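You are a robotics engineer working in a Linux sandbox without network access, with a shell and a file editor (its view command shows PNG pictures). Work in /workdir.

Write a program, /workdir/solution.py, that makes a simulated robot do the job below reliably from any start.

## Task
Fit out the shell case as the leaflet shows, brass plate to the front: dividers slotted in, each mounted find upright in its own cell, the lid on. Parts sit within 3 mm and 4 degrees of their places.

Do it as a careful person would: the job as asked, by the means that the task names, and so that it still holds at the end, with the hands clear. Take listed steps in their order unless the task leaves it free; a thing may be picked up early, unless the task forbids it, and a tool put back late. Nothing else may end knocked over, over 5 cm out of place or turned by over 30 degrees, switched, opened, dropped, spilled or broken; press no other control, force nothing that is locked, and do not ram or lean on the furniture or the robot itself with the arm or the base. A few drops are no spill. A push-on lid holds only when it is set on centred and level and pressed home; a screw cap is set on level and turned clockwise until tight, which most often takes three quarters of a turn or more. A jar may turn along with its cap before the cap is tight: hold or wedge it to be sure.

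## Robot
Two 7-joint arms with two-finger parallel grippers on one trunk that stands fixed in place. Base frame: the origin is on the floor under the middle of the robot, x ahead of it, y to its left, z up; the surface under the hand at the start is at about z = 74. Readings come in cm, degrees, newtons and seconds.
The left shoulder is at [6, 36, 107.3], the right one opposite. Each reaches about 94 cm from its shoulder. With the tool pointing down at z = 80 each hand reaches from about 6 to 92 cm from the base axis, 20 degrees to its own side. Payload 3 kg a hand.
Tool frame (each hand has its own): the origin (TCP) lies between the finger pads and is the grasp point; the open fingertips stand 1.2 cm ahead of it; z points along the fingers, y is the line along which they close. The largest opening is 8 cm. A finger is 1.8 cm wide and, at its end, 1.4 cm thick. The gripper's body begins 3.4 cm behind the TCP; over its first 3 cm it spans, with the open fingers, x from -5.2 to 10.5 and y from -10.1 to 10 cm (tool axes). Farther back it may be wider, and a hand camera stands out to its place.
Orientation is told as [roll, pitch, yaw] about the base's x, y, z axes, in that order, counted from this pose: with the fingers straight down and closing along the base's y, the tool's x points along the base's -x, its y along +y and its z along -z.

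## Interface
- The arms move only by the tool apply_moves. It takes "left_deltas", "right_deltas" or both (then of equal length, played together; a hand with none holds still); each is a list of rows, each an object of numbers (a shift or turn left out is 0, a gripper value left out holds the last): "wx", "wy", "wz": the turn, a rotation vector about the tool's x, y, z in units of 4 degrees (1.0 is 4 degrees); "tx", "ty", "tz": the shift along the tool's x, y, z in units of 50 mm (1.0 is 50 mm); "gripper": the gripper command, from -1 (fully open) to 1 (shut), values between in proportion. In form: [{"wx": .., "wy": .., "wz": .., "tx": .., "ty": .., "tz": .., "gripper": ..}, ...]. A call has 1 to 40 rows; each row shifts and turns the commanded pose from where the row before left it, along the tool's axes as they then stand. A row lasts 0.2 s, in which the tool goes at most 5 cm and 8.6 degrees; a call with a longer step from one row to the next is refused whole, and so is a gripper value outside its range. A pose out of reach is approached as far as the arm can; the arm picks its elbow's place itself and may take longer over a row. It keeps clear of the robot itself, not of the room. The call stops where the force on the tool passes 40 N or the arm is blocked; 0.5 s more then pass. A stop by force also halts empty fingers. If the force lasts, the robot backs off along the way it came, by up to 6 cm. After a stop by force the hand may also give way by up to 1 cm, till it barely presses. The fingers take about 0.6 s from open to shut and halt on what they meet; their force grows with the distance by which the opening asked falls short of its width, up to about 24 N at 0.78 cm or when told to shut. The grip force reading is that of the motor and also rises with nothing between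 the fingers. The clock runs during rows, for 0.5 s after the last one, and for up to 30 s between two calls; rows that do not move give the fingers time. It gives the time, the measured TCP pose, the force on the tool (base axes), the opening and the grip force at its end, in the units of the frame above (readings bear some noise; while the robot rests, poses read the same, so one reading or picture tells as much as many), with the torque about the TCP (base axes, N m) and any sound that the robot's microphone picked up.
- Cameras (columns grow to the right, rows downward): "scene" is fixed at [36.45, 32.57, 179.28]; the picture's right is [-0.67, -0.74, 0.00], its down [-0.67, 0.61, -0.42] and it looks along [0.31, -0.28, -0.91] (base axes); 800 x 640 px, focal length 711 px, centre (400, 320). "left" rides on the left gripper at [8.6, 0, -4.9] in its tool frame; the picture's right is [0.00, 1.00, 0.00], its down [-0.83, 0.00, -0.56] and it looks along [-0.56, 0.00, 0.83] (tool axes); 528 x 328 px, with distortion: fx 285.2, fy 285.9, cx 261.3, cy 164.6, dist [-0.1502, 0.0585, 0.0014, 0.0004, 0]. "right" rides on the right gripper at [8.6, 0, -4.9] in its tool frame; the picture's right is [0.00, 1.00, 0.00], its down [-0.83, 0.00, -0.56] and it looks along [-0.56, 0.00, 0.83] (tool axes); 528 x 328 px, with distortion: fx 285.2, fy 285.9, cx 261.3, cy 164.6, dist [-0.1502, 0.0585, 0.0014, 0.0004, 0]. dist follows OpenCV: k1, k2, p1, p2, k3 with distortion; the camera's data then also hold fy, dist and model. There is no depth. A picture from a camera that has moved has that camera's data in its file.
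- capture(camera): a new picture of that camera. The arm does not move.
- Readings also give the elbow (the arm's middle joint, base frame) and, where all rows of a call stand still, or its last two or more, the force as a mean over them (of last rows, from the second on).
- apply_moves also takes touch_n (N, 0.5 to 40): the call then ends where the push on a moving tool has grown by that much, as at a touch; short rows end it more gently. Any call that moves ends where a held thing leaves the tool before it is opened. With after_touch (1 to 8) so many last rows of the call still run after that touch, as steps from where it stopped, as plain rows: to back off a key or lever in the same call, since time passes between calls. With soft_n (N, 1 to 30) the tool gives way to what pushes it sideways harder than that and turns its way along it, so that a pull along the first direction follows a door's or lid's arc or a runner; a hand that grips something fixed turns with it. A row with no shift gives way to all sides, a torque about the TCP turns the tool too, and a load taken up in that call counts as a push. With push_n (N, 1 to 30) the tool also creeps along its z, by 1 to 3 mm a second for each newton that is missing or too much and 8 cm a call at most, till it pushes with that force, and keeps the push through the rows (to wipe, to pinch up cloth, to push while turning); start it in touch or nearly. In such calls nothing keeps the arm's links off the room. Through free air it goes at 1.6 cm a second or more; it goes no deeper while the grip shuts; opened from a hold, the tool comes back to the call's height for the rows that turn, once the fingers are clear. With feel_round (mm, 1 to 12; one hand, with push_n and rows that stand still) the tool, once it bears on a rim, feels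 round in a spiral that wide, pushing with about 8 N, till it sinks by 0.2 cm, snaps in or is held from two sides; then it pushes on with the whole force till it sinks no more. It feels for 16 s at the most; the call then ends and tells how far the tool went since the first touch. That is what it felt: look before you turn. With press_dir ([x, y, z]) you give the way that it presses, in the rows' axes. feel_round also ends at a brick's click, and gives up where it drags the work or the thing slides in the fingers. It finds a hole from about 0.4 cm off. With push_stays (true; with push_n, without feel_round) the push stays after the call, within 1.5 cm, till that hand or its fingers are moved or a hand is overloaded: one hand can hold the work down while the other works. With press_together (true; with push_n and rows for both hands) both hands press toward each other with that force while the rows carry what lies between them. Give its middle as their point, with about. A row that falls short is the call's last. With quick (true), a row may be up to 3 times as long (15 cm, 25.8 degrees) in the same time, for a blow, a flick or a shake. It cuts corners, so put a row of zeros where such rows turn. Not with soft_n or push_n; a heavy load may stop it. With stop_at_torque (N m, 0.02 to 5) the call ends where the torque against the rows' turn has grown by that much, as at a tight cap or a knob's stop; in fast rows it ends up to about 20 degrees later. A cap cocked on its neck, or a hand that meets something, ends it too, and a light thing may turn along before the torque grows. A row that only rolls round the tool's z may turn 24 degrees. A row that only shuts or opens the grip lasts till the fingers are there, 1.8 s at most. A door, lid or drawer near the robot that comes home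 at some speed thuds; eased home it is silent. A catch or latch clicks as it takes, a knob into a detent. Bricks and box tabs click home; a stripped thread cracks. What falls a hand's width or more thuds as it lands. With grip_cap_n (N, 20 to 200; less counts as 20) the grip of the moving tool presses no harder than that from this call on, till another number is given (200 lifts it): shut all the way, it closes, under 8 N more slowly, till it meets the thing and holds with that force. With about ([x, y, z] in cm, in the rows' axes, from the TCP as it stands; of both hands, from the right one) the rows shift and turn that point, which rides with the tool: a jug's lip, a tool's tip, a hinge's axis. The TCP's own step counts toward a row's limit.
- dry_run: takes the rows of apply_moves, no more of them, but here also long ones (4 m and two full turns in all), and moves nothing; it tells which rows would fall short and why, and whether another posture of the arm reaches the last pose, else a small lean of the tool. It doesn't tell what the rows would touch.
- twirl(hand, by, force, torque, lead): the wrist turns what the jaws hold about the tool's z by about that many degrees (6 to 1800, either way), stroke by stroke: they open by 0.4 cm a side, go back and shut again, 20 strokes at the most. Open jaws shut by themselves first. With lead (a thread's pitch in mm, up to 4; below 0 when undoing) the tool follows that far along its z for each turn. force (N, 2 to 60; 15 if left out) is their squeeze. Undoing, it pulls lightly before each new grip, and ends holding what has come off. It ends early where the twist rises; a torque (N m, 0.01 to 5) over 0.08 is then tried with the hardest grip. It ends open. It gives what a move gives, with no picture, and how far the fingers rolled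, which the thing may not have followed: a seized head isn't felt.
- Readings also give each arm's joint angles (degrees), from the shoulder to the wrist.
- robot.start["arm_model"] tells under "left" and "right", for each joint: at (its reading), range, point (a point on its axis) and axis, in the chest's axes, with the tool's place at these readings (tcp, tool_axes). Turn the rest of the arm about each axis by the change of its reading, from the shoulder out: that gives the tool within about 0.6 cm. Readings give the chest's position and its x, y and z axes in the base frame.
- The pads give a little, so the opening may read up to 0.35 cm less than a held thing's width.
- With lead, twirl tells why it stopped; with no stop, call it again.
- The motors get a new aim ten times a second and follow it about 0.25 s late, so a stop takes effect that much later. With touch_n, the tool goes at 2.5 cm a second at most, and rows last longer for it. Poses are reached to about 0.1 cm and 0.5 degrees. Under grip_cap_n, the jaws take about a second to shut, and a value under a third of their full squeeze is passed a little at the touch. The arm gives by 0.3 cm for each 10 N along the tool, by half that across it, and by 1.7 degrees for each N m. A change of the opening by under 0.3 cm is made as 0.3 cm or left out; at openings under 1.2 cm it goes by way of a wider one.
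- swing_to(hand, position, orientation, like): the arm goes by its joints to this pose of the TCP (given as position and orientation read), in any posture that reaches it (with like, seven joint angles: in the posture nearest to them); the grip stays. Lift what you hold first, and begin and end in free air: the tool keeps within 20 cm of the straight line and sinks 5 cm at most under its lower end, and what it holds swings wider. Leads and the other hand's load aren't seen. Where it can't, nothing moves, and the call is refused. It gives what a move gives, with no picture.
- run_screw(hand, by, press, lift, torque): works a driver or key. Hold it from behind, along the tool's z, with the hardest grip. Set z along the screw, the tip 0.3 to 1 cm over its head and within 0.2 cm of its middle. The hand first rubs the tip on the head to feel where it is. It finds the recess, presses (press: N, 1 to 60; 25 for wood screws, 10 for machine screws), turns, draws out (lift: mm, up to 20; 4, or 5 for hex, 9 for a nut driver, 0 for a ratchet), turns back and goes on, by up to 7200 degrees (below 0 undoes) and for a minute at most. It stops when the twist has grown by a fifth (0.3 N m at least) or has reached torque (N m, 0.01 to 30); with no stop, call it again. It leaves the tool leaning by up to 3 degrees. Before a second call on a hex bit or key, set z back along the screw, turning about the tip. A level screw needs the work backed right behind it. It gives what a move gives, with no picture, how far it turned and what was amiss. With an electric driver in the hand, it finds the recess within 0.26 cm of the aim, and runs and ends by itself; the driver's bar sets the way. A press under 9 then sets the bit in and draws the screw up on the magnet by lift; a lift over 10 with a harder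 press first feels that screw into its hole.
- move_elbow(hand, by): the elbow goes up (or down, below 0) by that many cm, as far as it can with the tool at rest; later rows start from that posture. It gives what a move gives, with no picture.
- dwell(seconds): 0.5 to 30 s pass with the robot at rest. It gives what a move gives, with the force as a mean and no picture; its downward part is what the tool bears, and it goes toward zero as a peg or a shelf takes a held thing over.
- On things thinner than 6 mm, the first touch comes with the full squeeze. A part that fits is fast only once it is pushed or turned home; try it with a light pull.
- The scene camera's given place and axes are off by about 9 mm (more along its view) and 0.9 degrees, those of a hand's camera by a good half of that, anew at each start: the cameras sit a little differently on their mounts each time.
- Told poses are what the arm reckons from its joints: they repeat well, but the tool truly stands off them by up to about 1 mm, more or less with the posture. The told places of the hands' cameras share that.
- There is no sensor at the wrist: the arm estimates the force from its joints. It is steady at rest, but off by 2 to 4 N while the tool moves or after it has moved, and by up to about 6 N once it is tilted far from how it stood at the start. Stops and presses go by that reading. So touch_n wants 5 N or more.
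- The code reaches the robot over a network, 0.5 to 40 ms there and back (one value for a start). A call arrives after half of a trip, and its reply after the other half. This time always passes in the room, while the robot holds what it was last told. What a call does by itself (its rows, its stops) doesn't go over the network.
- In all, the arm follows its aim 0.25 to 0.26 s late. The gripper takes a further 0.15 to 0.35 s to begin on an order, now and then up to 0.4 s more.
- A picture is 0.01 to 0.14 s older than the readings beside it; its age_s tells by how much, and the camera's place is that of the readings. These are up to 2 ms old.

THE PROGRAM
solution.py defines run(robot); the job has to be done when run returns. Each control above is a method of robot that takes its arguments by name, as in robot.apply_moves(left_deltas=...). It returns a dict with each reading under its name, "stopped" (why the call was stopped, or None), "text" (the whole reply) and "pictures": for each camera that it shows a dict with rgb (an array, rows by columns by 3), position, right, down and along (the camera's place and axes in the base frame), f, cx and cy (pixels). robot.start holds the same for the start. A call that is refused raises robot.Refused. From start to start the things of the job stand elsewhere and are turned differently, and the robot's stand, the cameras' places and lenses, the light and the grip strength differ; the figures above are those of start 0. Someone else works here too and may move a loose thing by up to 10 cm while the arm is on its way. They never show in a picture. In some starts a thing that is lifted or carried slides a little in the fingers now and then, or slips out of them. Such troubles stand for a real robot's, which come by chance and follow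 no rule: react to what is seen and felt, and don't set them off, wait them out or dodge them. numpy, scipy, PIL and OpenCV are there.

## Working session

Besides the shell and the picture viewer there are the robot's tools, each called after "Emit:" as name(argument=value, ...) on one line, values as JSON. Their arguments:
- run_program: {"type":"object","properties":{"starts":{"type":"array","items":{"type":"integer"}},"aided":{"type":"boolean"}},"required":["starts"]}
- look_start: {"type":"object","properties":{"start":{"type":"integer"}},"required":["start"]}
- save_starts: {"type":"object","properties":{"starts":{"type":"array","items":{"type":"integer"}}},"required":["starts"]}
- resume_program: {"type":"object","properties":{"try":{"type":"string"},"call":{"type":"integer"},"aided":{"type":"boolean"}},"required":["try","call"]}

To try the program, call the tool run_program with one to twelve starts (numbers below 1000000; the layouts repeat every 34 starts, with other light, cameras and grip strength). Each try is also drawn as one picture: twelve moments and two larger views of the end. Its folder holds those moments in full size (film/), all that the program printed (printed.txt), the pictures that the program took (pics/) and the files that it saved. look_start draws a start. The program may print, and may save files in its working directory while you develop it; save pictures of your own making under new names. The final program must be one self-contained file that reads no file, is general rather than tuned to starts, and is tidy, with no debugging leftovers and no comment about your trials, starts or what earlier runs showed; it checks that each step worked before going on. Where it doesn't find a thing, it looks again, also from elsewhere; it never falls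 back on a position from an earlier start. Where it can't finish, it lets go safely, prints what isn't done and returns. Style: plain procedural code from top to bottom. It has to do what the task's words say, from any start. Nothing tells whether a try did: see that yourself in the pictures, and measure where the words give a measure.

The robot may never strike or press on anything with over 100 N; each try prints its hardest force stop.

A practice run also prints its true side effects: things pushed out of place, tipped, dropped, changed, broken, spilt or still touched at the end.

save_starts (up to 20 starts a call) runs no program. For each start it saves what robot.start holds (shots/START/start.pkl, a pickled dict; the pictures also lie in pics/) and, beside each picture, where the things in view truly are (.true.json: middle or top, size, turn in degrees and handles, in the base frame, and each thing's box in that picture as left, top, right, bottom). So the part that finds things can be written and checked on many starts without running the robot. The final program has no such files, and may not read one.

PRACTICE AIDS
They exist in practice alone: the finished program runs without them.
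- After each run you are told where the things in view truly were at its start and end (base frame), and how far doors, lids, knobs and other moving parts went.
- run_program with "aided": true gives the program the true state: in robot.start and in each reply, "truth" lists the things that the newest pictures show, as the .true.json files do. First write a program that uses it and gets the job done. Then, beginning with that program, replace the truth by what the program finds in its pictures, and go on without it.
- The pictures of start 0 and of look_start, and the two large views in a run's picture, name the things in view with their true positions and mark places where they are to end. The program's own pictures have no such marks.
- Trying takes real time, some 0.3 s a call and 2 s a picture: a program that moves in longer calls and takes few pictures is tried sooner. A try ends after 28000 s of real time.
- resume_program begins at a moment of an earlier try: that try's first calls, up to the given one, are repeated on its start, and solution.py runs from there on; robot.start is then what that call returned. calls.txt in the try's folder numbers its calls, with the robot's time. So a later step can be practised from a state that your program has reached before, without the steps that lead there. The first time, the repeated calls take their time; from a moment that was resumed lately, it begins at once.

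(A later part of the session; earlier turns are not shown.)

Emit:
run_program(starts=[100,103,108,113,115,118], aided=true)

```text
start 100: the program ran to its end; ended at 455 s after 224 calls; force stops 0; side effects: none; picture: runs/056_start100/film.png
truly, at the start (base frame, cm): long divider middle [86.1, 38.6, 76.1], turned -88.0 degrees; short divider middle [87.0, -18.5, 76.1], turned -91.0 degrees; long divider middle [90.9, 38.8, 76.1], turned -88.0 degrees; short divider middle [91.8, -18.5, 76.1], turned -91.0 degrees; mounted pink scallop middle [72.6, -26.1, 75.8], turned -91.0 degrees; mounted green sea glass middle [61.5, -12.2, 75.6], turned -99.0 degrees; mounted white sand dollar middle [81.4, -17.6, 75.7], turned 104.0 degrees; mounted brown cockle middle [59.5, -28.8, 75.7], turned -66.0 degrees; mounted orange starfish middle [79.7, -6.6, 75.8], turned 110.0 degrees; mounted purple scallop middle [66.7, -29.9, 75.8], turned -18.0 degrees; mounted blue sea glass middle [81.6, -26.7, 75.6], turned -16.0 degrees; mounted beige whelk middle [72.8, -10.5, 76.1], turned -45.0 degrees; mounted yellow cockle middle [72.7, -18.3, 75.9], turned -114.0 degrees; glazed case lid middle [71.1, 38.1, 76.5], turned -88.0 degrees; mounted shell board middle [77.2, -18.4, 74.8], turned -91.0 degrees
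truly, at the end (base frame, cm): long divider middle [86.1, 38.6, 76.1], turned -88.0 degrees; short divider middle [87.0, -18.5, 76.1], turned -91.0 degrees; long divider middle [90.9, 38.8, 76.1], turned -88.0 degrees; short divider middle [91.8, -18.5, 76.1], turned -91.0 degrees; mounted pink scallop middle [72.6, -26.0, 75.8], turned -94.0 degrees; mounted green sea glass middle [61.5, -12.2, 75.6], turned -99.0 degrees; mounted white sand dollar middle [81.4, -17.6, 75.7], turned 104.0 degrees; mounted brown cockle middle [59.4, -28.8, 75.7], turned -66.0 degrees; mounted orange starfish middle [79.7, -6.6, 75.8], turned 110.0 degrees; mounted purple scallop middle [66.7, -29.9, 75.8], turned -18.0 degrees; mounted blue sea glass middle [81.6, -26.7, 75.6], turned -16.0 degrees; mounted beige whelk middle [65.5, -11.3, 76.1], turned -51.0 degrees; mounted yellow cockle middle [69.6, -14.0, 75.9], turned 133.0 degrees; glazed case lid middle [71.1, 38.1, 76.5], turned -88.0 degrees; case lid board middle [76.3, 38.3, 74.8], turned -88.0 degrees

start 103: the program ran to its end; ended at 457 s after 220 calls; force stops 0; side effects: none; picture: runs/056_start103/film.png
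truly, at the start (base frame, cm): long divider middle [85.4, 34.3, 76.1], turned -86.0 degrees; short divider middle [86.7, -25.4, 76.1], turned -93.0 degrees; long divider middle [90.2, 34.6, 76.1], turned -86.0 degrees; short divider middle [91.5, -25.7, 76.1], turned -93.0 degrees; mounted pink scallop middle [72.0, -32.4, 75.8], turned -93.0 degrees; mounted green sea glass middle [60.5, -15.1, 75.6], turned -147.0 degrees; mounted white sand dollar middle [79.9, -25.1, 75.7], turned -93.0 degrees; mounted brown cockle middle [65.0, -35.3, 75.9], turned -61.0 degrees; mounted orange starfish middle [79.3, -19.5, 75.8], turned -95.0 degrees; mounted purple scallop middle [68.1, -19.6, 75.8], turned -37.0 degrees; mounted blue sea glass middle [79.5, -32.9, 75.6], turned -70.0 degrees; mounted beige whelk middle [72.5, -13.4, 76.1], turned 100.0 degrees; mounted yellow cockle middle [74.2, -26.7, 75.9], turned 80.0 degrees; glazed case lid middle [70.5, 33.3, 76.5], turned -86.0 degrees; shell case middle [78.8, 4.5, 76.3], turned -90.0 degrees; mounted shell board middle [76.9, -24.9, 74.8], turned -93.0 degrees
truly, at the end (base frame, cm): long divider middle [85.4, 34.3, 76.1], turned -86.0 degrees; short divider middle [86.7, -25.4, 76.1], turned -93.0 degrees; long divider middle [90.2, 34.6, 76.1], turned -86.0 degrees; short divider middle [91.5, -25.7, 76.1], turned -93.0 degrees; mounted pink scallop middle [71.9, -32.8, 75.8], turned -96.0 degrees; mounted green sea glass middle [60.5, -15.1, 75.6], turned -147.0 degrees; mounted white sand dollar middle [79.9, -25.1, 75.7], turned -93.0 degrees; mounted brown cockle middle [65.0, -35.5, 75.9], turned -61.0 degrees; mounted orange starfish middle [79.3, -19.5, 75.8], turned -95.0 degrees; mounted purple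 scallop middle [68.3, -20.1, 75.8], turned -36.0 degrees; mounted blue sea glass middle [79.5, -32.9, 75.6], turned -70.0 degrees; mounted beige whelk middle [72.9, -13.3, 76.1], turned 101.0 degrees; mounted yellow cockle middle [74.5, -27.2, 75.9], turned 79.0 degrees; glazed case lid middle [70.5, 33.3, 76.5], turned -86.0 degrees; case lid board middle [75.7, 33.7, 74.8], turned -86.0 degrees

start 108: the program ran to its end; ended at 391 s after 211 calls; force stops 0; side effects: none; picture: runs/056_start108/film.png
truly, at the start (base frame, cm): long divider middle [81.2, 34.8, 76.1], turned -91.0 degrees; short divider middle [82.6, -23.5, 76.1], turned -90.0 degrees; long divider middle [86.0, 34.7, 76.1], turned -91.0 degrees; short divider middle [87.4, -23.5, 76.1], turned -90.0 degrees; mounted pink scallop middle [68.3, -31.3, 75.8], turned -90.0 degrees; mounted green sea glass middle [61.1, -18.4, 75.6], turned -39.0 degrees; mounted white sand dollar middle [77.4, -23.5, 75.7], turned -67.0 degrees; mounted brown cockle middle [56.3, -36.2, 75.9], turned -136.0 degrees; mounted orange starfish middle [75.5, -14.0, 75.8], turned -38.0 degrees; mounted purple scallop middle [57.2, -25.2, 75.8], turned -91.0 degrees; mounted blue sea glass middle [75.8, -31.3, 75.6], turned -67.0 degrees; mounted beige whelk middle [68.3, -15.7, 76.1], turned -44.0 degrees; mounted yellow cockle middle [68.3, -23.5, 75.9], turned -113.0 degrees; glazed case lid middle [66.2, 35.1, 76.5], turned -91.0 degrees; mounted shell board middle [72.8, -23.5, 74.8], turned -90.0 degrees; shell case middle [73.8, 4.5, 76.3], turned -90.0 degrees
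truly, at the end (base frame, cm): long divider middle [81.2, 34.8, 76.1], turned -91.0 degrees; short divider middle [82.6, -23.5, 76.1], turned -90.0 degrees; long divider middle [86.0, 34.7, 76.1], turned -91.0 degrees; short divider middle [87.4, -23.5, 76.1], turned -90.0 degrees; mounted pink scallop middle [68.3, -31.3, 75.8], turned -90.0 degrees; mounted green sea glass middle [61.0, -18.3, 75.6], turned -38.0 degrees; mounted white sand dollar middle [77.4, -23.5, 75.7], turned -67.0 degrees; mounted brown cockle middle [56.3, -36.2, 75.9], turned -136.0 degrees; mounted orange starfish middle [78.5, -14.1, 75.8], turned -38.0 degrees; mounted purple scallop middle [57.1, -25.0, 75.8], turned -84.0 degrees; mounted blue sea glass middle [75.8, -31.3, 75.6], turned -67.0 degrees; mounted beige whelk middle [67.3, -15.1, 76.1], turned -45.0 degrees; mounted yellow cockle middle [68.4, -23.4, 75.9], turned -113.0 degrees; glazed case lid middle [66.2, 35.1, 76.5], turned -91.0 degrees; case lid board middle [71.4, 35.0, 74.8], turned -91.0 degrees; mounted shell board middle [72.8, -23.5, 74.8], turned -90.0 degrees

start 113: the program ran to its end; ended at 426 s after 220 calls; force stops 0; side effects: none; picture: runs/056_start113/film.png
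truly, at the start (base frame, cm): long divider middle [81.5, 28.2, 76.1], turned -87.0 degrees; short divider middle [82.6, -28.5, 76.1], turned -90.0 degrees; long divider middle [86.3, 28.5, 76.1], turned -87.0 degrees; short divider middle [87.4, -28.5, 76.1], turned -90.0 degrees; mounted pink scallop middle [68.3, -36.3, 75.8], turned -90.0 degrees; mounted green sea glass middle [54.9, -20.4, 75.4], turned -163.0 degrees; mounted white sand dollar middle [77.9, -31.0, 75.7], turned -128.0 degrees; mounted brown cockle middle [55.0, -42.6, 75.5], turned -33.0 degrees; mounted orange starfish middle [78.7, -15.7, 75.8], turned -160.0 degrees; mounted purple scallop middle [60.5, -34.4, 75.8], turned 112.0 degrees; mounted blue sea glass middle [77.2, -37.9, 75.6], turned -58.0 degrees; mounted beige whelk middle [68.3, -20.7, 76.1], turned -44.0 degrees; mounted yellow cockle middle [68.3, -28.5, 75.9], turned -113.0 degrees; glazed case lid middle [66.5, 25.3, 76.5], turned 168.0 degrees; shell case middle [73.8, -0.5, 76.3], turned -90.0 degrees; case lid board middle [71.8, 27.7, 74.8], turned -87.0 degrees
truly, at the end (base frame, cm): long divider middle [81.5, 28.2, 76.1], turned -87.0 degrees; short divider middle [82.6, -28.5, 76.1], turned -90.0 degrees; long divider middle [86.3, 28.5, 76.1], turned -87.0 degrees; short divider middle [87.4, -28.5, 76.1], turned -90.0 degrees; mounted pink scallop middle [68.4, -36.2, 75.8], turned -90.0 degrees; mounted green sea glass middle [54.9, -20.4, 75.4], turned -163.0 degrees; mounted white sand dollar middle [77.9, -31.0, 75.7], turned -128.0 degrees; mounted brown cockle middle [55.0, -42.6, 75.5], turned -33.0 degrees; mounted orange starfish middle [78.7, -15.7, 75.8], turned -160.0 degrees; mounted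 purple scallop middle [60.5, -34.4, 75.8], turned 112.0 degrees; mounted blue sea glass middle [77.2, -37.9, 75.6], turned -58.0 degrees; mounted beige whelk middle [68.2, -20.8, 76.1], turned -44.0 degrees; mounted yellow cockle middle [69.0, -28.1, 75.9], turned -113.0 degrees; glazed case lid middle [66.5, 25.3, 76.5], turned 168.0 degrees; case lid board middle [71.8, 27.7, 74.8], turned -87.0 degrees; mounted shell board middle [72.8, -28.5, 74.8], turned -90.0 degrees

start 115: the program ran to its end; ended at 422 s after 228 calls; force stops 0; side effects: none; picture: runs/056_start115/film.png
truly, at the start (base frame, cm): long divider middle [80.0, 31.0, 76.1], turned -92.0 degrees; short divider middle [82.6, -23.5, 76.1], turned -90.0 degrees; long divider middle [84.8, 30.9, 76.1], turned -92.0 degrees; short divider middle [87.4, -23.5, 76.1], turned -90.0 degrees; mounted pink scallop middle [68.3, -31.3, 75.8], turned -90.0 degrees; mounted green sea glass middle [55.2, -15.1, 75.5], turned 166.0 degrees; mounted white sand dollar middle [77.8, -21.8, 75.7], turned 149.0 degrees; mounted brown cockle middle [54.8, -35.9, 75.6], turned -2.0 degrees; mounted orange starfish middle [78.3, -11.7, 75.8], turned -134.0 degrees; mounted purple scallop middle [60.8, -23.5, 75.8], turned -44.0 degrees; mounted blue sea glass middle [75.7, -28.6, 75.6], turned -42.0 degrees; mounted beige whelk middle [64.3, -13.8, 76.1], turned 35.0 degrees; mounted yellow cockle middle [69.1, -20.7, 75.9], turned 21.0 degrees; glazed case lid middle [65.0, 31.5, 76.5], turned -92.0 degrees; case lid board middle [70.2, 31.3, 74.8], turned -92.0 degrees; shell case middle [73.8, 4.5, 76.3], turned -90.0 degrees
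truly, at the end (base frame, cm): long divider middle [80.0, 31.0, 76.1], turned -92.0 degrees; short divider middle [82.6, -23.5, 76.1], turned -90.0 degrees; long divider middle [84.8, 30.9, 76.1], turned -92.0 degrees; short divider middle [87.4, -23.5, 76.1], turned -90.0 degrees; mounted pink scallop middle [68.4, -31.2, 75.8], turned -90.0 degrees; mounted green sea glass middle [55.2, -15.1, 75.5], turned 166.0 degrees; mounted white sand dollar middle [77.8, -21.8, 75.7], turned 149.0 degrees; mounted brown cockle middle [54.8, -35.9, 75.6], turned -2.0 degrees; mounted orange starfish middle [78.3, -11.7, 75.8], turned -135.0 degrees; mounted purple scallop middle [60.6, -23.5, 75.8], turned -45.0 degrees; mounted blue sea glass middle [75.8, -28.6, 75.6], turned -42.0 degrees; mounted beige whelk middle [60.9, -18.7, 76.1], turned 37.0 degrees; mounted yellow cockle middle [69.2, -20.8, 75.9], turned 18.0 degrees; glazed case lid middle [65.0, 31.5, 76.5], turned -92.0 degrees; case lid board middle [70.2, 31.3, 74.8], turned -92.0 degrees; mounted shell board middle [72.8, -23.5, 74.8], turned -90.0 degrees

start 118: the program ran to its end; ended at 440 s after 222 calls; force stops 0; side effects: none; picture: runs/056_start118/film.png
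truly, at the start (base frame, cm): long divider middle [82.4, 34.2, 76.1], turned -91.0 degrees; short divider middle [82.6, -23.5, 76.1], turned -90.0 degrees; long divider middle [87.2, 34.1, 76.1], turned -91.0 degrees; short divider middle [87.4, -23.5, 76.1], turned -90.0 degrees; mounted pink scallop middle [65.2, -30.8, 75.8], turned 179.0 degrees; mounted green sea glass middle [61.4, -11.5, 75.6], turned 115.0 degrees; mounted white sand dollar middle [78.0, -24.1, 75.7], turned -169.0 degrees; mounted brown cockle middle [55.0, -35.6, 75.7], turned 114.0 degrees; mounted orange starfish middle [76.8, -10.7, 75.8], turned -94.0 degrees; mounted purple scallop middle [54.8, -25.1, 75.6], turned 110.0 degrees; mounted blue sea glass middle [75.8, -31.3, 75.6], turned -67.0 degrees; mounted beige whelk middle [68.3, -15.7, 76.1], turned -44.0 degrees; mounted yellow cockle middle [76.0, -17.4, 75.9], turned 108.0 degrees; glazed case lid middle [67.1, 32.2, 76.5], turned -16.0 degrees; mounted shell board middle [72.8, -23.5, 74.8], turned -90.0 degrees; case lid board middle [72.6, 34.3, 74.8], turned -91.0 degrees
truly, at the end (base frame, cm): long divider middle [82.4, 34.2, 76.1], turned -91.0 degrees; short divider middle [82.6, -23.5, 76.1], turned -90.0 degrees; long divider middle [87.2, 34.1, 76.1], turned -91.0 degrees; short divider middle [87.4, -23.5, 76.1], turned -90.0 degrees; mounted pink scallop middle [65.2, -30.8, 75.8], turned 178.0 degrees; mounted green sea glass middle [61.4, -11.5, 75.6], turned 114.0 degrees; mounted white sand dollar middle [78.0, -24.1, 75.7], turned -169.0 degrees; mounted brown cockle middle [55.0, -35.6, 75.6], turned 115.0 degrees; mounted orange starfish middle [76.8, -10.7, 75.8], turned -94.0 degrees; mounted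 purple scallop middle [54.8, -25.1, 75.6], turned 110.0 degrees; mounted blue sea glass middle [76.0, -31.0, 75.6], turned -63.0 degrees; mounted beige whelk middle [66.8, -15.0, 76.1], turned -66.0 degrees; mounted yellow cockle middle [76.1, -17.3, 75.9], turned 107.0 degrees; glazed case lid middle [67.1, 32.2, 76.5], turned -16.0 degrees; case lid board middle [72.6, 34.3, 74.8], turned -91.0 degrees; mounted shell board middle [72.8, -23.5, 74.8], turned -90.0 degrees
```

```bash
cd /workdir && for d in runs/056_*; do echo "== $d $(grep -c ^CARRY $d/printed.txt) carries; $(grep ^CARRY $d/printed.txt | head -2 | cut -d' ' -f2,5-8 | tr '\n' ' ')"; grep -n "^LOST\|Trace\|touched" $d/printed.txt | cut -c1-170; grep ^CARRY $d/printed.txt | awk '{s=$(NF-2); if (s<-0.12||s>0.12||$NF>2) print}' ; done
```

```text
== runs/056_start100 13 carries; D gap 3.63 F 24 C gap 3.69 F 19 
11:LOST D yellow cockle gap 3.63 F 23 -> 3.60 23 [ 67.19 -15.81  81.34] ([41.9, -40.0, 99.1], 0) stopped in row 4 (right hand): the held thing left the tool; the comma
== runs/056_start103 14 carries; D gap 3.68 F 18 C gap 3.64 F 18 
== runs/056_start108 13 carries; C glass gap 3.64 F D glass gap 3.67 F 
CARRY C green sea glass gap 3.64 F 24 -> 3.64 24 slid 0.13 tilt 0
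== runs/056_start113 14 carries; D gap 3.65 F 18 C gap 3.65 F 18 
== runs/056_start115 14 carries; C gap 3.65 F 18 D glass gap 3.65 F 
== runs/056_start118 14 carries; D glass gap 3.66 F C gap 3.63 F 21 
```

```bash
cd /workdir && ls && wc -l src/*.py
```

```text
__pycache__
cam.py
cellrows.pkl
cellstat.py
cellstat2.py
chk.py
clean.py
data.py
dragstat.py
dstat.py
dstat2.py
dv.py
e1.py
e10.py
e11.py
e12.py
e13.py
e14.py
e15.py
e16.py
e17.py
e18.py
e19.py
e2.py
e20.py
e21.py
e22.py
e23.py
e24.py
e25.py
e26.py
e27.py
e28.py
e29.py
e3.py
e4.py
e5.py
e6.py
e7.py
e8.py
e9.py
ed.py
fallen_cases.pkl
firststat.py
fit0.py
full.py
heldviews.pkl
lf.py
lg.sh
lib0.py
lidviews.pkl
m0_left.npy
m0_right.npy
mk.sh
mkstate.py
mont.py
old_case_part.txt
p.py
p54.py
p54b.py
p54c.py
p54d.py
p55.py
pc.py
pics
pv.py
rel.py
roomstat.py
rs.py
runs
shots
slidestat.py
sm.py
sol_v1.py
solution.py
src
src_bak_042
src_bak_044
src_bak_048
src_bak_053
start0
state.py
t1.py
t10.py
t11.py
t12.py
t13.py
t14.py
t15.py
t16.py
t17.py
t18.py
t19.py
t2.py
t20.py
t21.py
t22.py
t23.py
t24.py
t25.py
t26.py
t27.py
t28.py
t3.py
t30.py
t31.py
t32.py
t33.py
t34.py
t35.py
t36.py
t37.py
t38.py
t4.py
t5.py
t6.py
t7.py
t8.py
t9.py
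t_sd.py
t_sd2.py
t_w.py
t_w2.py
tr.py
v
   107 src/a_head.py
    85 src/b_geom.py
   151 src/c_motion.py
   178 src/d_vision.py
    92 src/dbg.py
   204 src/e_parts.py
   220 src/f_survey.py
   284 src/g_looks.py
   352 src/h_dividers.py
   390 src/i_finds.py
   114 src/j_lid.py
    90 src/k_main.py
  2267 total
```

```bash
cd /workdir && cat src/a_head.py src/b_geom.py src/c_motion.py
```

```text
"""Fits out the shell case: long dividers, short dividers, nine mounted finds, lid.

Lengths are in cm and angles in degrees. A pose is a 4 x 4 matrix in the base frame. A part's
origin is the middle of its underside; the case's x axis points away from its brass plate.
"""
from contextlib import suppress
from itertools import product

import cv2
import numpy as np
from scipy import ndimage
from scipy.optimize import linprog
from scipy.spatial.transform import Rotation

# The robot.
SHOULDER = {"left": np.array([6.0, 36.0, 107.3]), "right": np.array([6.0, -36.0, 107.3])}
SIDE = {"left": 1, "right": -1}
OTHER = {"left": "right", "right": "left"}
ARM_LENGTH = 71.9
WRIST_BACK, WRIST_ASIDE = 20.7, 8.8
WRIST_MIDDLE, WRIST_SWING = 45.0, 147.0
ELBOW_OUT = 51.0
FINGERTIP, FINGER_HALF, FINGER_THICK = 1.2, 0.88, 1.57
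MAX_GAP = 8.0
CAMERA_PLACE = np.array([8.6, 0.0, -4.9])
CAMERA_AXIS = np.array([-0.562, 0.0, 0.827])
TOOL_DOWN = np.diag([-1.0, 1.0, -1.0])
UP = np.array([0.0, 0.0, 1.0])
TOUCH, JAM = 6.0, 12.0

# The parts.
TABLE = 74.0
CLEAR = TABLE + 10
BOARD_HALF, BOARD_THICK = (17.0, 13.0), 0.8
HOLDERS_AHEAD, HOLDERS_ASIDE, HOLDER_HALF = (9.8, 14.6), 6.5, (0.9, 1.55, 0.7)
CASE_HALF, CASE_INSIDE, CASE_HEIGHT, CASE_FLOOR = (10.3, 11.5), (9.1, 10.3), 4.6, 1.2
CASE_DEPTH = CASE_HEIGHT - CASE_FLOOR
CELL_PITCH, CELL_HALF = (6.2, 7.0), (2.9, 3.3)
LABEL_AHEAD, LABEL_HALF = 2.3, (0.44, 2.9)
DIVIDER_LENGTH = {"long": 21.3, "short": 18.9}
DIVIDER_THICK, DIVIDER_HEIGHT = 0.4, 2.6
NOTCHES = {"long": (3.5, 2.0), "short": (3.1, 0.6)}
MOUNT_RADIUS, MOUNT_HEIGHT, SHELL_TOP = 1.9, 1.2, 2.4
LID_LIP, LID_TOP, LID_FRAME, KNOB_TOP = 0.6, 1.4, 1.9, 3.4
FELT, BRASS, CELL_LIGHT = np.array([170.0, 157.0, 122.0]), (0.47, 0.37, 0.16), 130.0

# The leaflet's plan: where the dividers stand, and the finds from the far left to the near right.
SLOTS = [("long", (3.1, 0.0), 0.0), ("long", (-3.1, 0.0), 0.0), ("short", (0.0, 3.5), 90.0), ("short", (0.0, -3.5), 90.0)]
FINDS = ["pink scallop", "green sea glass", "white sand dollar",
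         "brown cockle", "orange starfish", "purple scallop",
         "blue sea glass", "beige whelk", "yellow cockle"]

# Per find: the shell's red, green and blue share and brightness; the dark share near it and farther out.
FIND_LOOKS = {"pink scallop": (0.447, 0.288, 0.265, 1.14, 0.07, 0),
              "green sea glass": (0.257, 0.444, 0.299, 0.77, 0.50, 0),
              "white sand dollar": (0.347, 0.341, 0.313, 1.30, 0.13, 0),
              "brown cockle": (0.463, 0.323, 0.214, 0.70, 0.29, 0),
              "orange starfish": (0.499, 0.330, 0.171, 1.25, 0.25, 0),
              "purple scallop": (0.357, 0.268, 0.374, 0.72, 0.11, 0),
              "blue sea glass": (0.208, 0.331, 0.461, 0.90, 0.55, 0),
              "beige whelk": (0.399, 0.338, 0.261, 1.03, 0.58, 0),
              "yellow cockle": (0.452, 0.387, 0.161, 1.07, 0.25, 0)}
LOOKS_SPREAD, LOOKS_MOST = (0.018, 0.01, 0.018, 0.18, 0.12, 0.12), (99, 99, 99, 6, 5, 5)

# The shells, turned as in the leaflet: their rims (half or a fifth of a regular one), where ribs meet.
SHELL_RIM = {
    "green sea glass": ((0.06, -1.63), (0.9, -1.0), (1.25, -0.31), (1.12, 0.08), (-0.02, 1.31), (-0.45, 1.5),
                        (-0.89, 1.06), (-0.99, 0.4), (-0.75, -0.75), (-0.49, -1.43), (-0.26, -1.66)),
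    "blue sea glass": ((0.25, -1.4), (0.72, -0.96), (1.09, 0.06), (1.11, 0.47), (0.68, 1.24), (-0.03, 1.66),
                       (-0.82, 0.99), (-1.05, 0.3), (-0.67, -0.56), (0.0, -1.29)),
    "beige whelk": ((0, -1.78), (0.65, -1.22), (0.72, -0.72), (0.1, 1.3), (-0.1, 1.3), (-0.72, -0.72), (-0.65, -1.22)),
    "cockle": ((1.44, 0), (1.33, 0.93), (0.84, 1.48), (0.34, 1.65), (0.11, 1.61), (-0.21, 1.63), (-0.43, 1.49),
               (-0.7, 1.44), (-0.84, 1.24), (-1.12, 1.08), (-1.2, 0.81), (-1.41, 0.57), (-1.39, 0.3), (-1.49, 0)),
    "scallop": ((1.7, 0), (1.68, 0.65), (1.25, 0.8), (0.9, 1.57), (0.5, 1.93), (0, 2.05), (-0.69, 1.88),
                (-1.41, 1.18), (-1.62, 0.5), (-1.66, 0)),
    "orange starfish": ((1.75, -0.2), (1.75, 0.2), (0.93, 0.68)),
    "white sand dollar": ((1.67, 0), (1.59, 0.52), (1.35, 0.98), (0.98, 1.35))}
RIM_HEIGHT = 1.4
HINGE = {"scallop": 1.55, "cockle": 1.5}
FIVEFOLD = ("orange starfish", "white sand dollar")
PALE = ("beige whelk", "white sand dollar")
PETAL_ANGLE = 54.0

# How the work is done: the case's place, the TCP's height on a part, the fingertips' in a cell.
CASE_WORKS_AT, MOST_PULL, MAY_STAY = 65.0, 9.0, 4.0
SLIDE_STEP = 0.4
DIVIDER_GRIPS, DIVIDER_GAP, DIVIDER_CARRY = (2.2, 2.8), 1.8, TABLE + 8.6
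ENDS_AHEAD = {"long": (7.0, 4.0), "short": (7.6, 4.0)}
LYING_GAP, HANDOVER = 3.6, (58.0, 0.0, 97.0)
KNOB_GRIP, KNOB_LEAN, LID_CARRY = 3.05, 22.0, TABLE + 10.2
FIND_GRIP, FIND_GAP, FIND_CARRY = 2.0, 4.8, TABLE + 7.2
CELL_YAWS, SCALLOP_TWIST = (38, -38, 142, -142), 1.7
TIPS_IN_MIDDLE, TIPS_AT_WALL = 0.9, 1.6
FIND_OFF, FIND_OFF_LATER = (0.18, 2.6), (0.06, 0.6)

# What the program knows at the moment; run() fills it.
world = {}


class Trouble(Exception):
    """A step cannot be finished."""


class Slipped(Exception):
    """The carried part has left the fingers; tells the tool's pose at that moment."""


# ---------------------------------------------------------------- geometry

def turned(vector):
    return Rotation.from_rotvec(vector, degrees=True).as_matrix()


def turn_vector(matrix):
    return Rotation.from_matrix(matrix[:3, :3]).as_rotvec(degrees=True)


def pose_of(position=(0, 0, 0), turn=np.eye(3)):
    pose = np.eye(4)
    pose[:3, :3], pose[:3, 3] = turn, position
    return pose


def flat_pose(position, yaw=0.0):
    return pose_of(position, turned(UP * yaw))


def shifted(pose, shift):
    return pose_of(shift) @ pose


def at_height(pose, z):
    return shifted(pose, UP * (z - pose[2, 3]))


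def nudged(pose, change):
    """The pose turned by change[:3] and shifted by change[3:] in its own axes."""
    return pose @ pose_of(change[3:], turned(change[:3]))


def inverse(pose):
    return np.linalg.inv(pose)


def carried(pose, points):
    return np.asarray(points, float) @ pose[:3, :3].T + pose[:3, 3]


def unit(vectors):
    return vectors / np.maximum(np.linalg.norm(vectors, axis=-1, keepdims=True), 1e-9)


def wrapped(angle, period=360.0):
    return (angle + period / 2) % period - period / 2


def heading(vector):
    return np.degrees(np.arctan2(vector[1], vector[0]))


def tilt_and_yaw(turn):
    """Splits a turn into a yaw followed by a tilt about a level axis."""
    axis = turn[:3, 2]
    tilt = unit(np.cross(UP, axis)) * np.degrees(np.arccos(np.clip(axis[2], -1, 1)))
    return tilt, heading(turned(-tilt) @ turn[:3, 0])


def tilt_of(pose):
    return np.degrees(np.arccos(np.clip(pose[2, 2], -1, 1)))


def yaw_of(pose):
    return tilt_and_yaw(pose)[1]


def apart(first, second):
    """Distance and angle between two poses."""
    step = inverse(first) @ second
    return np.linalg.norm(step[:3, 3]), np.linalg.norm(turn_vector(step))


def beyond_edge(pose, half, points):
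    """How far points lie outside a rectangle, as seen from above; negative inside."""
    over = np.abs(carried(inverse(pose), points)[..., :2]) - half
    return np.linalg.norm(np.maximum(over, 0), axis=-1) + np.minimum(over.max(-1), 0)


def tool_pose(position, yaw=0.0, lean=0.0):
    """Fingers down; a positive lean about their closing line lifts the camera's side."""
    return pose_of(position, turned(UP * yaw) @ turned([0, lean, 0]) @ TOOL_DOWN)


# ---------------------------------------------------------------- moving the arms

def reading(hand, name):
    return world["reply"][f"{hand}_{name}"]


def tool_now(hand):
    turn = Rotation.from_euler("xyz", reading(hand, "orientation"), degrees=True).as_matrix()
    return world["skew"][hand] @ pose_of(reading(hand, "position"), turn @ TOOL_DOWN)


def bearing(hand, position):
    return heading(np.asarray(position) - SHOULDER[hand])


def tool_angles(hand, pose):
    """Tilt and yaw of the tool, the yaw counted the way that the wrist can turn."""
    tilt, yaw = tilt_and_yaw(pose[:3, :3] @ TOOL_DOWN)
    middle = bearing(hand, pose[:3, 3]) - SIDE[hand] * WRIST_MIDDLE
    return tilt, middle + wrapped(yaw - middle)


def spare_reach(hand, pose):
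    """How much arm is left at this pose; negative where the arm or the wrist falls short."""
    middle = bearing(hand, pose[:3, 3]) - SIDE[hand] * WRIST_MIDDLE
    if abs(tool_angles(hand, pose)[1] - middle) > WRIST_SWING:
        return -99.0
    axis = pose[:3, 2]
    flange = pose[:3, 3] - WRIST_BACK * axis - SHOULDER[hand]
    along = flange @ axis
    across = np.linalg.norm(flange - along * axis) - WRIST_ASIDE
    return ARM_LENGTH - np.hypot(along, across)


def way_between(hand, start, end, step, turn):
    """Evenly spaced poses from start (left out) to end; a lean turns along with the tool."""
    (tilt0, yaw0), (tilt1, yaw1) = tool_angles(hand, start), tool_angles(hand, end)
    lean0, lean1 = tilt0 @ turned(UP * yaw0), tilt1 @ turned(UP * yaw1)
    shift = end[:3, 3] - start[:3, 3]
    angle = np.hypot(np.linalg.norm(lean1 - lean0), yaw1 - yaw0)
    count = int(np.ceil(max(np.linalg.norm(shift) / step, angle / turn, 1)))
    return [pose_of(start[:3, 3] + part * shift,
                    turned(UP * (yaw0 + part * (yaw1 - yaw0))) @ turned(lean0 + part * (lean1 - lean0)) @ TOOL_DOWN)
            for part in np.arange(1, count + 1) / count]


def send(hand, rows, **options):
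    world["reply"] = world["robot"].apply_moves(**{f"{hand}_deltas": rows}, **options)
    return world["reply"]["stopped"]


def move(hand, *goals, step=4.0, turn=7.0, rest=1, **options):
    """Takes the tool through the goals in straight lines; tells whether it got to the last."""
    way = [world["aim"][hand]]
    for goal in goals:
        way += way_between(hand, way[-1], goal, step, turn)
    way += [way[-1]] * rest
    for first in range(0, len(way) - 1, 40):
        part = way[first:first + 41]
        steps = [inverse(a) @ b for a, b in zip(part, part[1:])]
        rows = [dict(zip(("wx", "wy", "wz", "tx", "ty", "tz"),
                         np.r_[turn_vector(s) / 4, s[:3, 3] / 5].round(6).tolist())) for s in steps]
        stopped = send(hand, rows, **options)
        distance, angle = apart(part[-1], tool_now(hand))
        short = bool(stopped) or distance > 1.0 or angle > 3
        world["aim"][hand] = tool_now(hand) if short else part[-1]
        if world["holding"] == hand and reading(hand, "finger_gap") < 0.15:
            world["holding"] = None
            dbg_slip(hand)
            raise Slipped(tool_now(hand))
        if short:
            return False
    return True


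def settle(hand, goal, within=0.05, tries=4):
    """Corrects what the joints leave over at a goal."""
    for _ in range(tries):
        now = tool_now(hand)
        distance, angle = apart(now, goal)
        if distance < within and angle < 6 * within:
            return
        error = inverse(now) @ goal
        move(hand, nudged(world["aim"][hand], 0.6 * np.r_[turn_vector(error), error[:3, 3]]))


def set_gap(hand, gap, **options):
    send(hand, [{"gripper": float(1 - 2 * gap / MAX_GAP)}] * 3, **options)
    if gap == 0 or world["holding"] == hand:
        world["holding"] = hand if gap == 0 else None
    if gap == 0 and tool_now(hand)[2, 3] < CLEAR:
        world["gripped at"] = tool_now(hand)
    return reading(hand, "finger_gap")


def creep(hand, goal, step=0.3, turn=0.5):
    """Goes on in short steps, each making up for the last one's error; False at a touch."""
    planned = tool_now(hand)
    for target in way_between(hand, planned, goal, step, turn):
        error = inverse(tool_now(hand)) @ planned
        if error[2, 3] > 0.25:
            return False
        aim = nudged(world["aim"][hand] @ inverse(planned) @ target, 0.8 * np.r_[turn_vector(error), error[:3, 3]])
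        if not move(hand, aim, touch_n=TOUCH):
            return False
        planned = target
    return True


def rise(hand, height, step=1.0):
    """Straight up to a height, if the hand is below it."""
    aim = world["aim"][hand]
    return aim[2, 3] >= height or move(hand, at_height(aim, height), step=step)


def park(hand):
    """Takes a hand out of the way, and its arm back to the posture that it began with."""
    robot, place = world["robot"], (42.0, SIDE[hand] * 40.0, 100.0)
    if apart(world["aim"][hand], tool_pose(place))[0] > 2:
        rise(hand, CLEAR + 10, step=3)
        try:
            world["reply"] = robot.swing_to(hand=hand, position=list(place), orientation=[0, 0, 0],
                                            like=robot.start[f"{hand}_joint angles"])
            world["aim"][hand] = tool_now(hand)
            if world["reply"]["stopped"]: print("EVENT swing", hand, world["reply"]["stopped"])
        except robot.Refused as refusal:
            print("EVENT refused", hand, ps(tool_now(hand)), refusal)
            move(hand, tool_pose(place))


def travel(hand, goal, height=CLEAR, step=4.0):
    """Up, over and down to a goal, with the other hand out of the way."""
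    park(OTHER[hand])
    if world["holding"] != hand and SIDE[hand] * reading(hand, "elbow")[1] > ELBOW_OUT:
        park(hand)
    start = world["aim"][hand]
    way = [at_height(pose, height) for pose in (start, goal) if pose[2, 3] < height - 0.01]
    return move(hand, *way, goal, step=step, rest=3)


def put_back(hand):
    """Sets what a hand holds down where it was gripped."""
    travel(hand, at_height(world["gripped at"], CLEAR), step=2)
    move(hand, shifted(world["gripped at"], -0.3 * UP), step=0.3, touch_n=TOUCH)
    set_gap(hand, reading(hand, "finger_gap") + 0.8)
    rise(hand, CLEAR)


def nearer_hand(point):
    return "left" if point[1] > 0 else "right"
```

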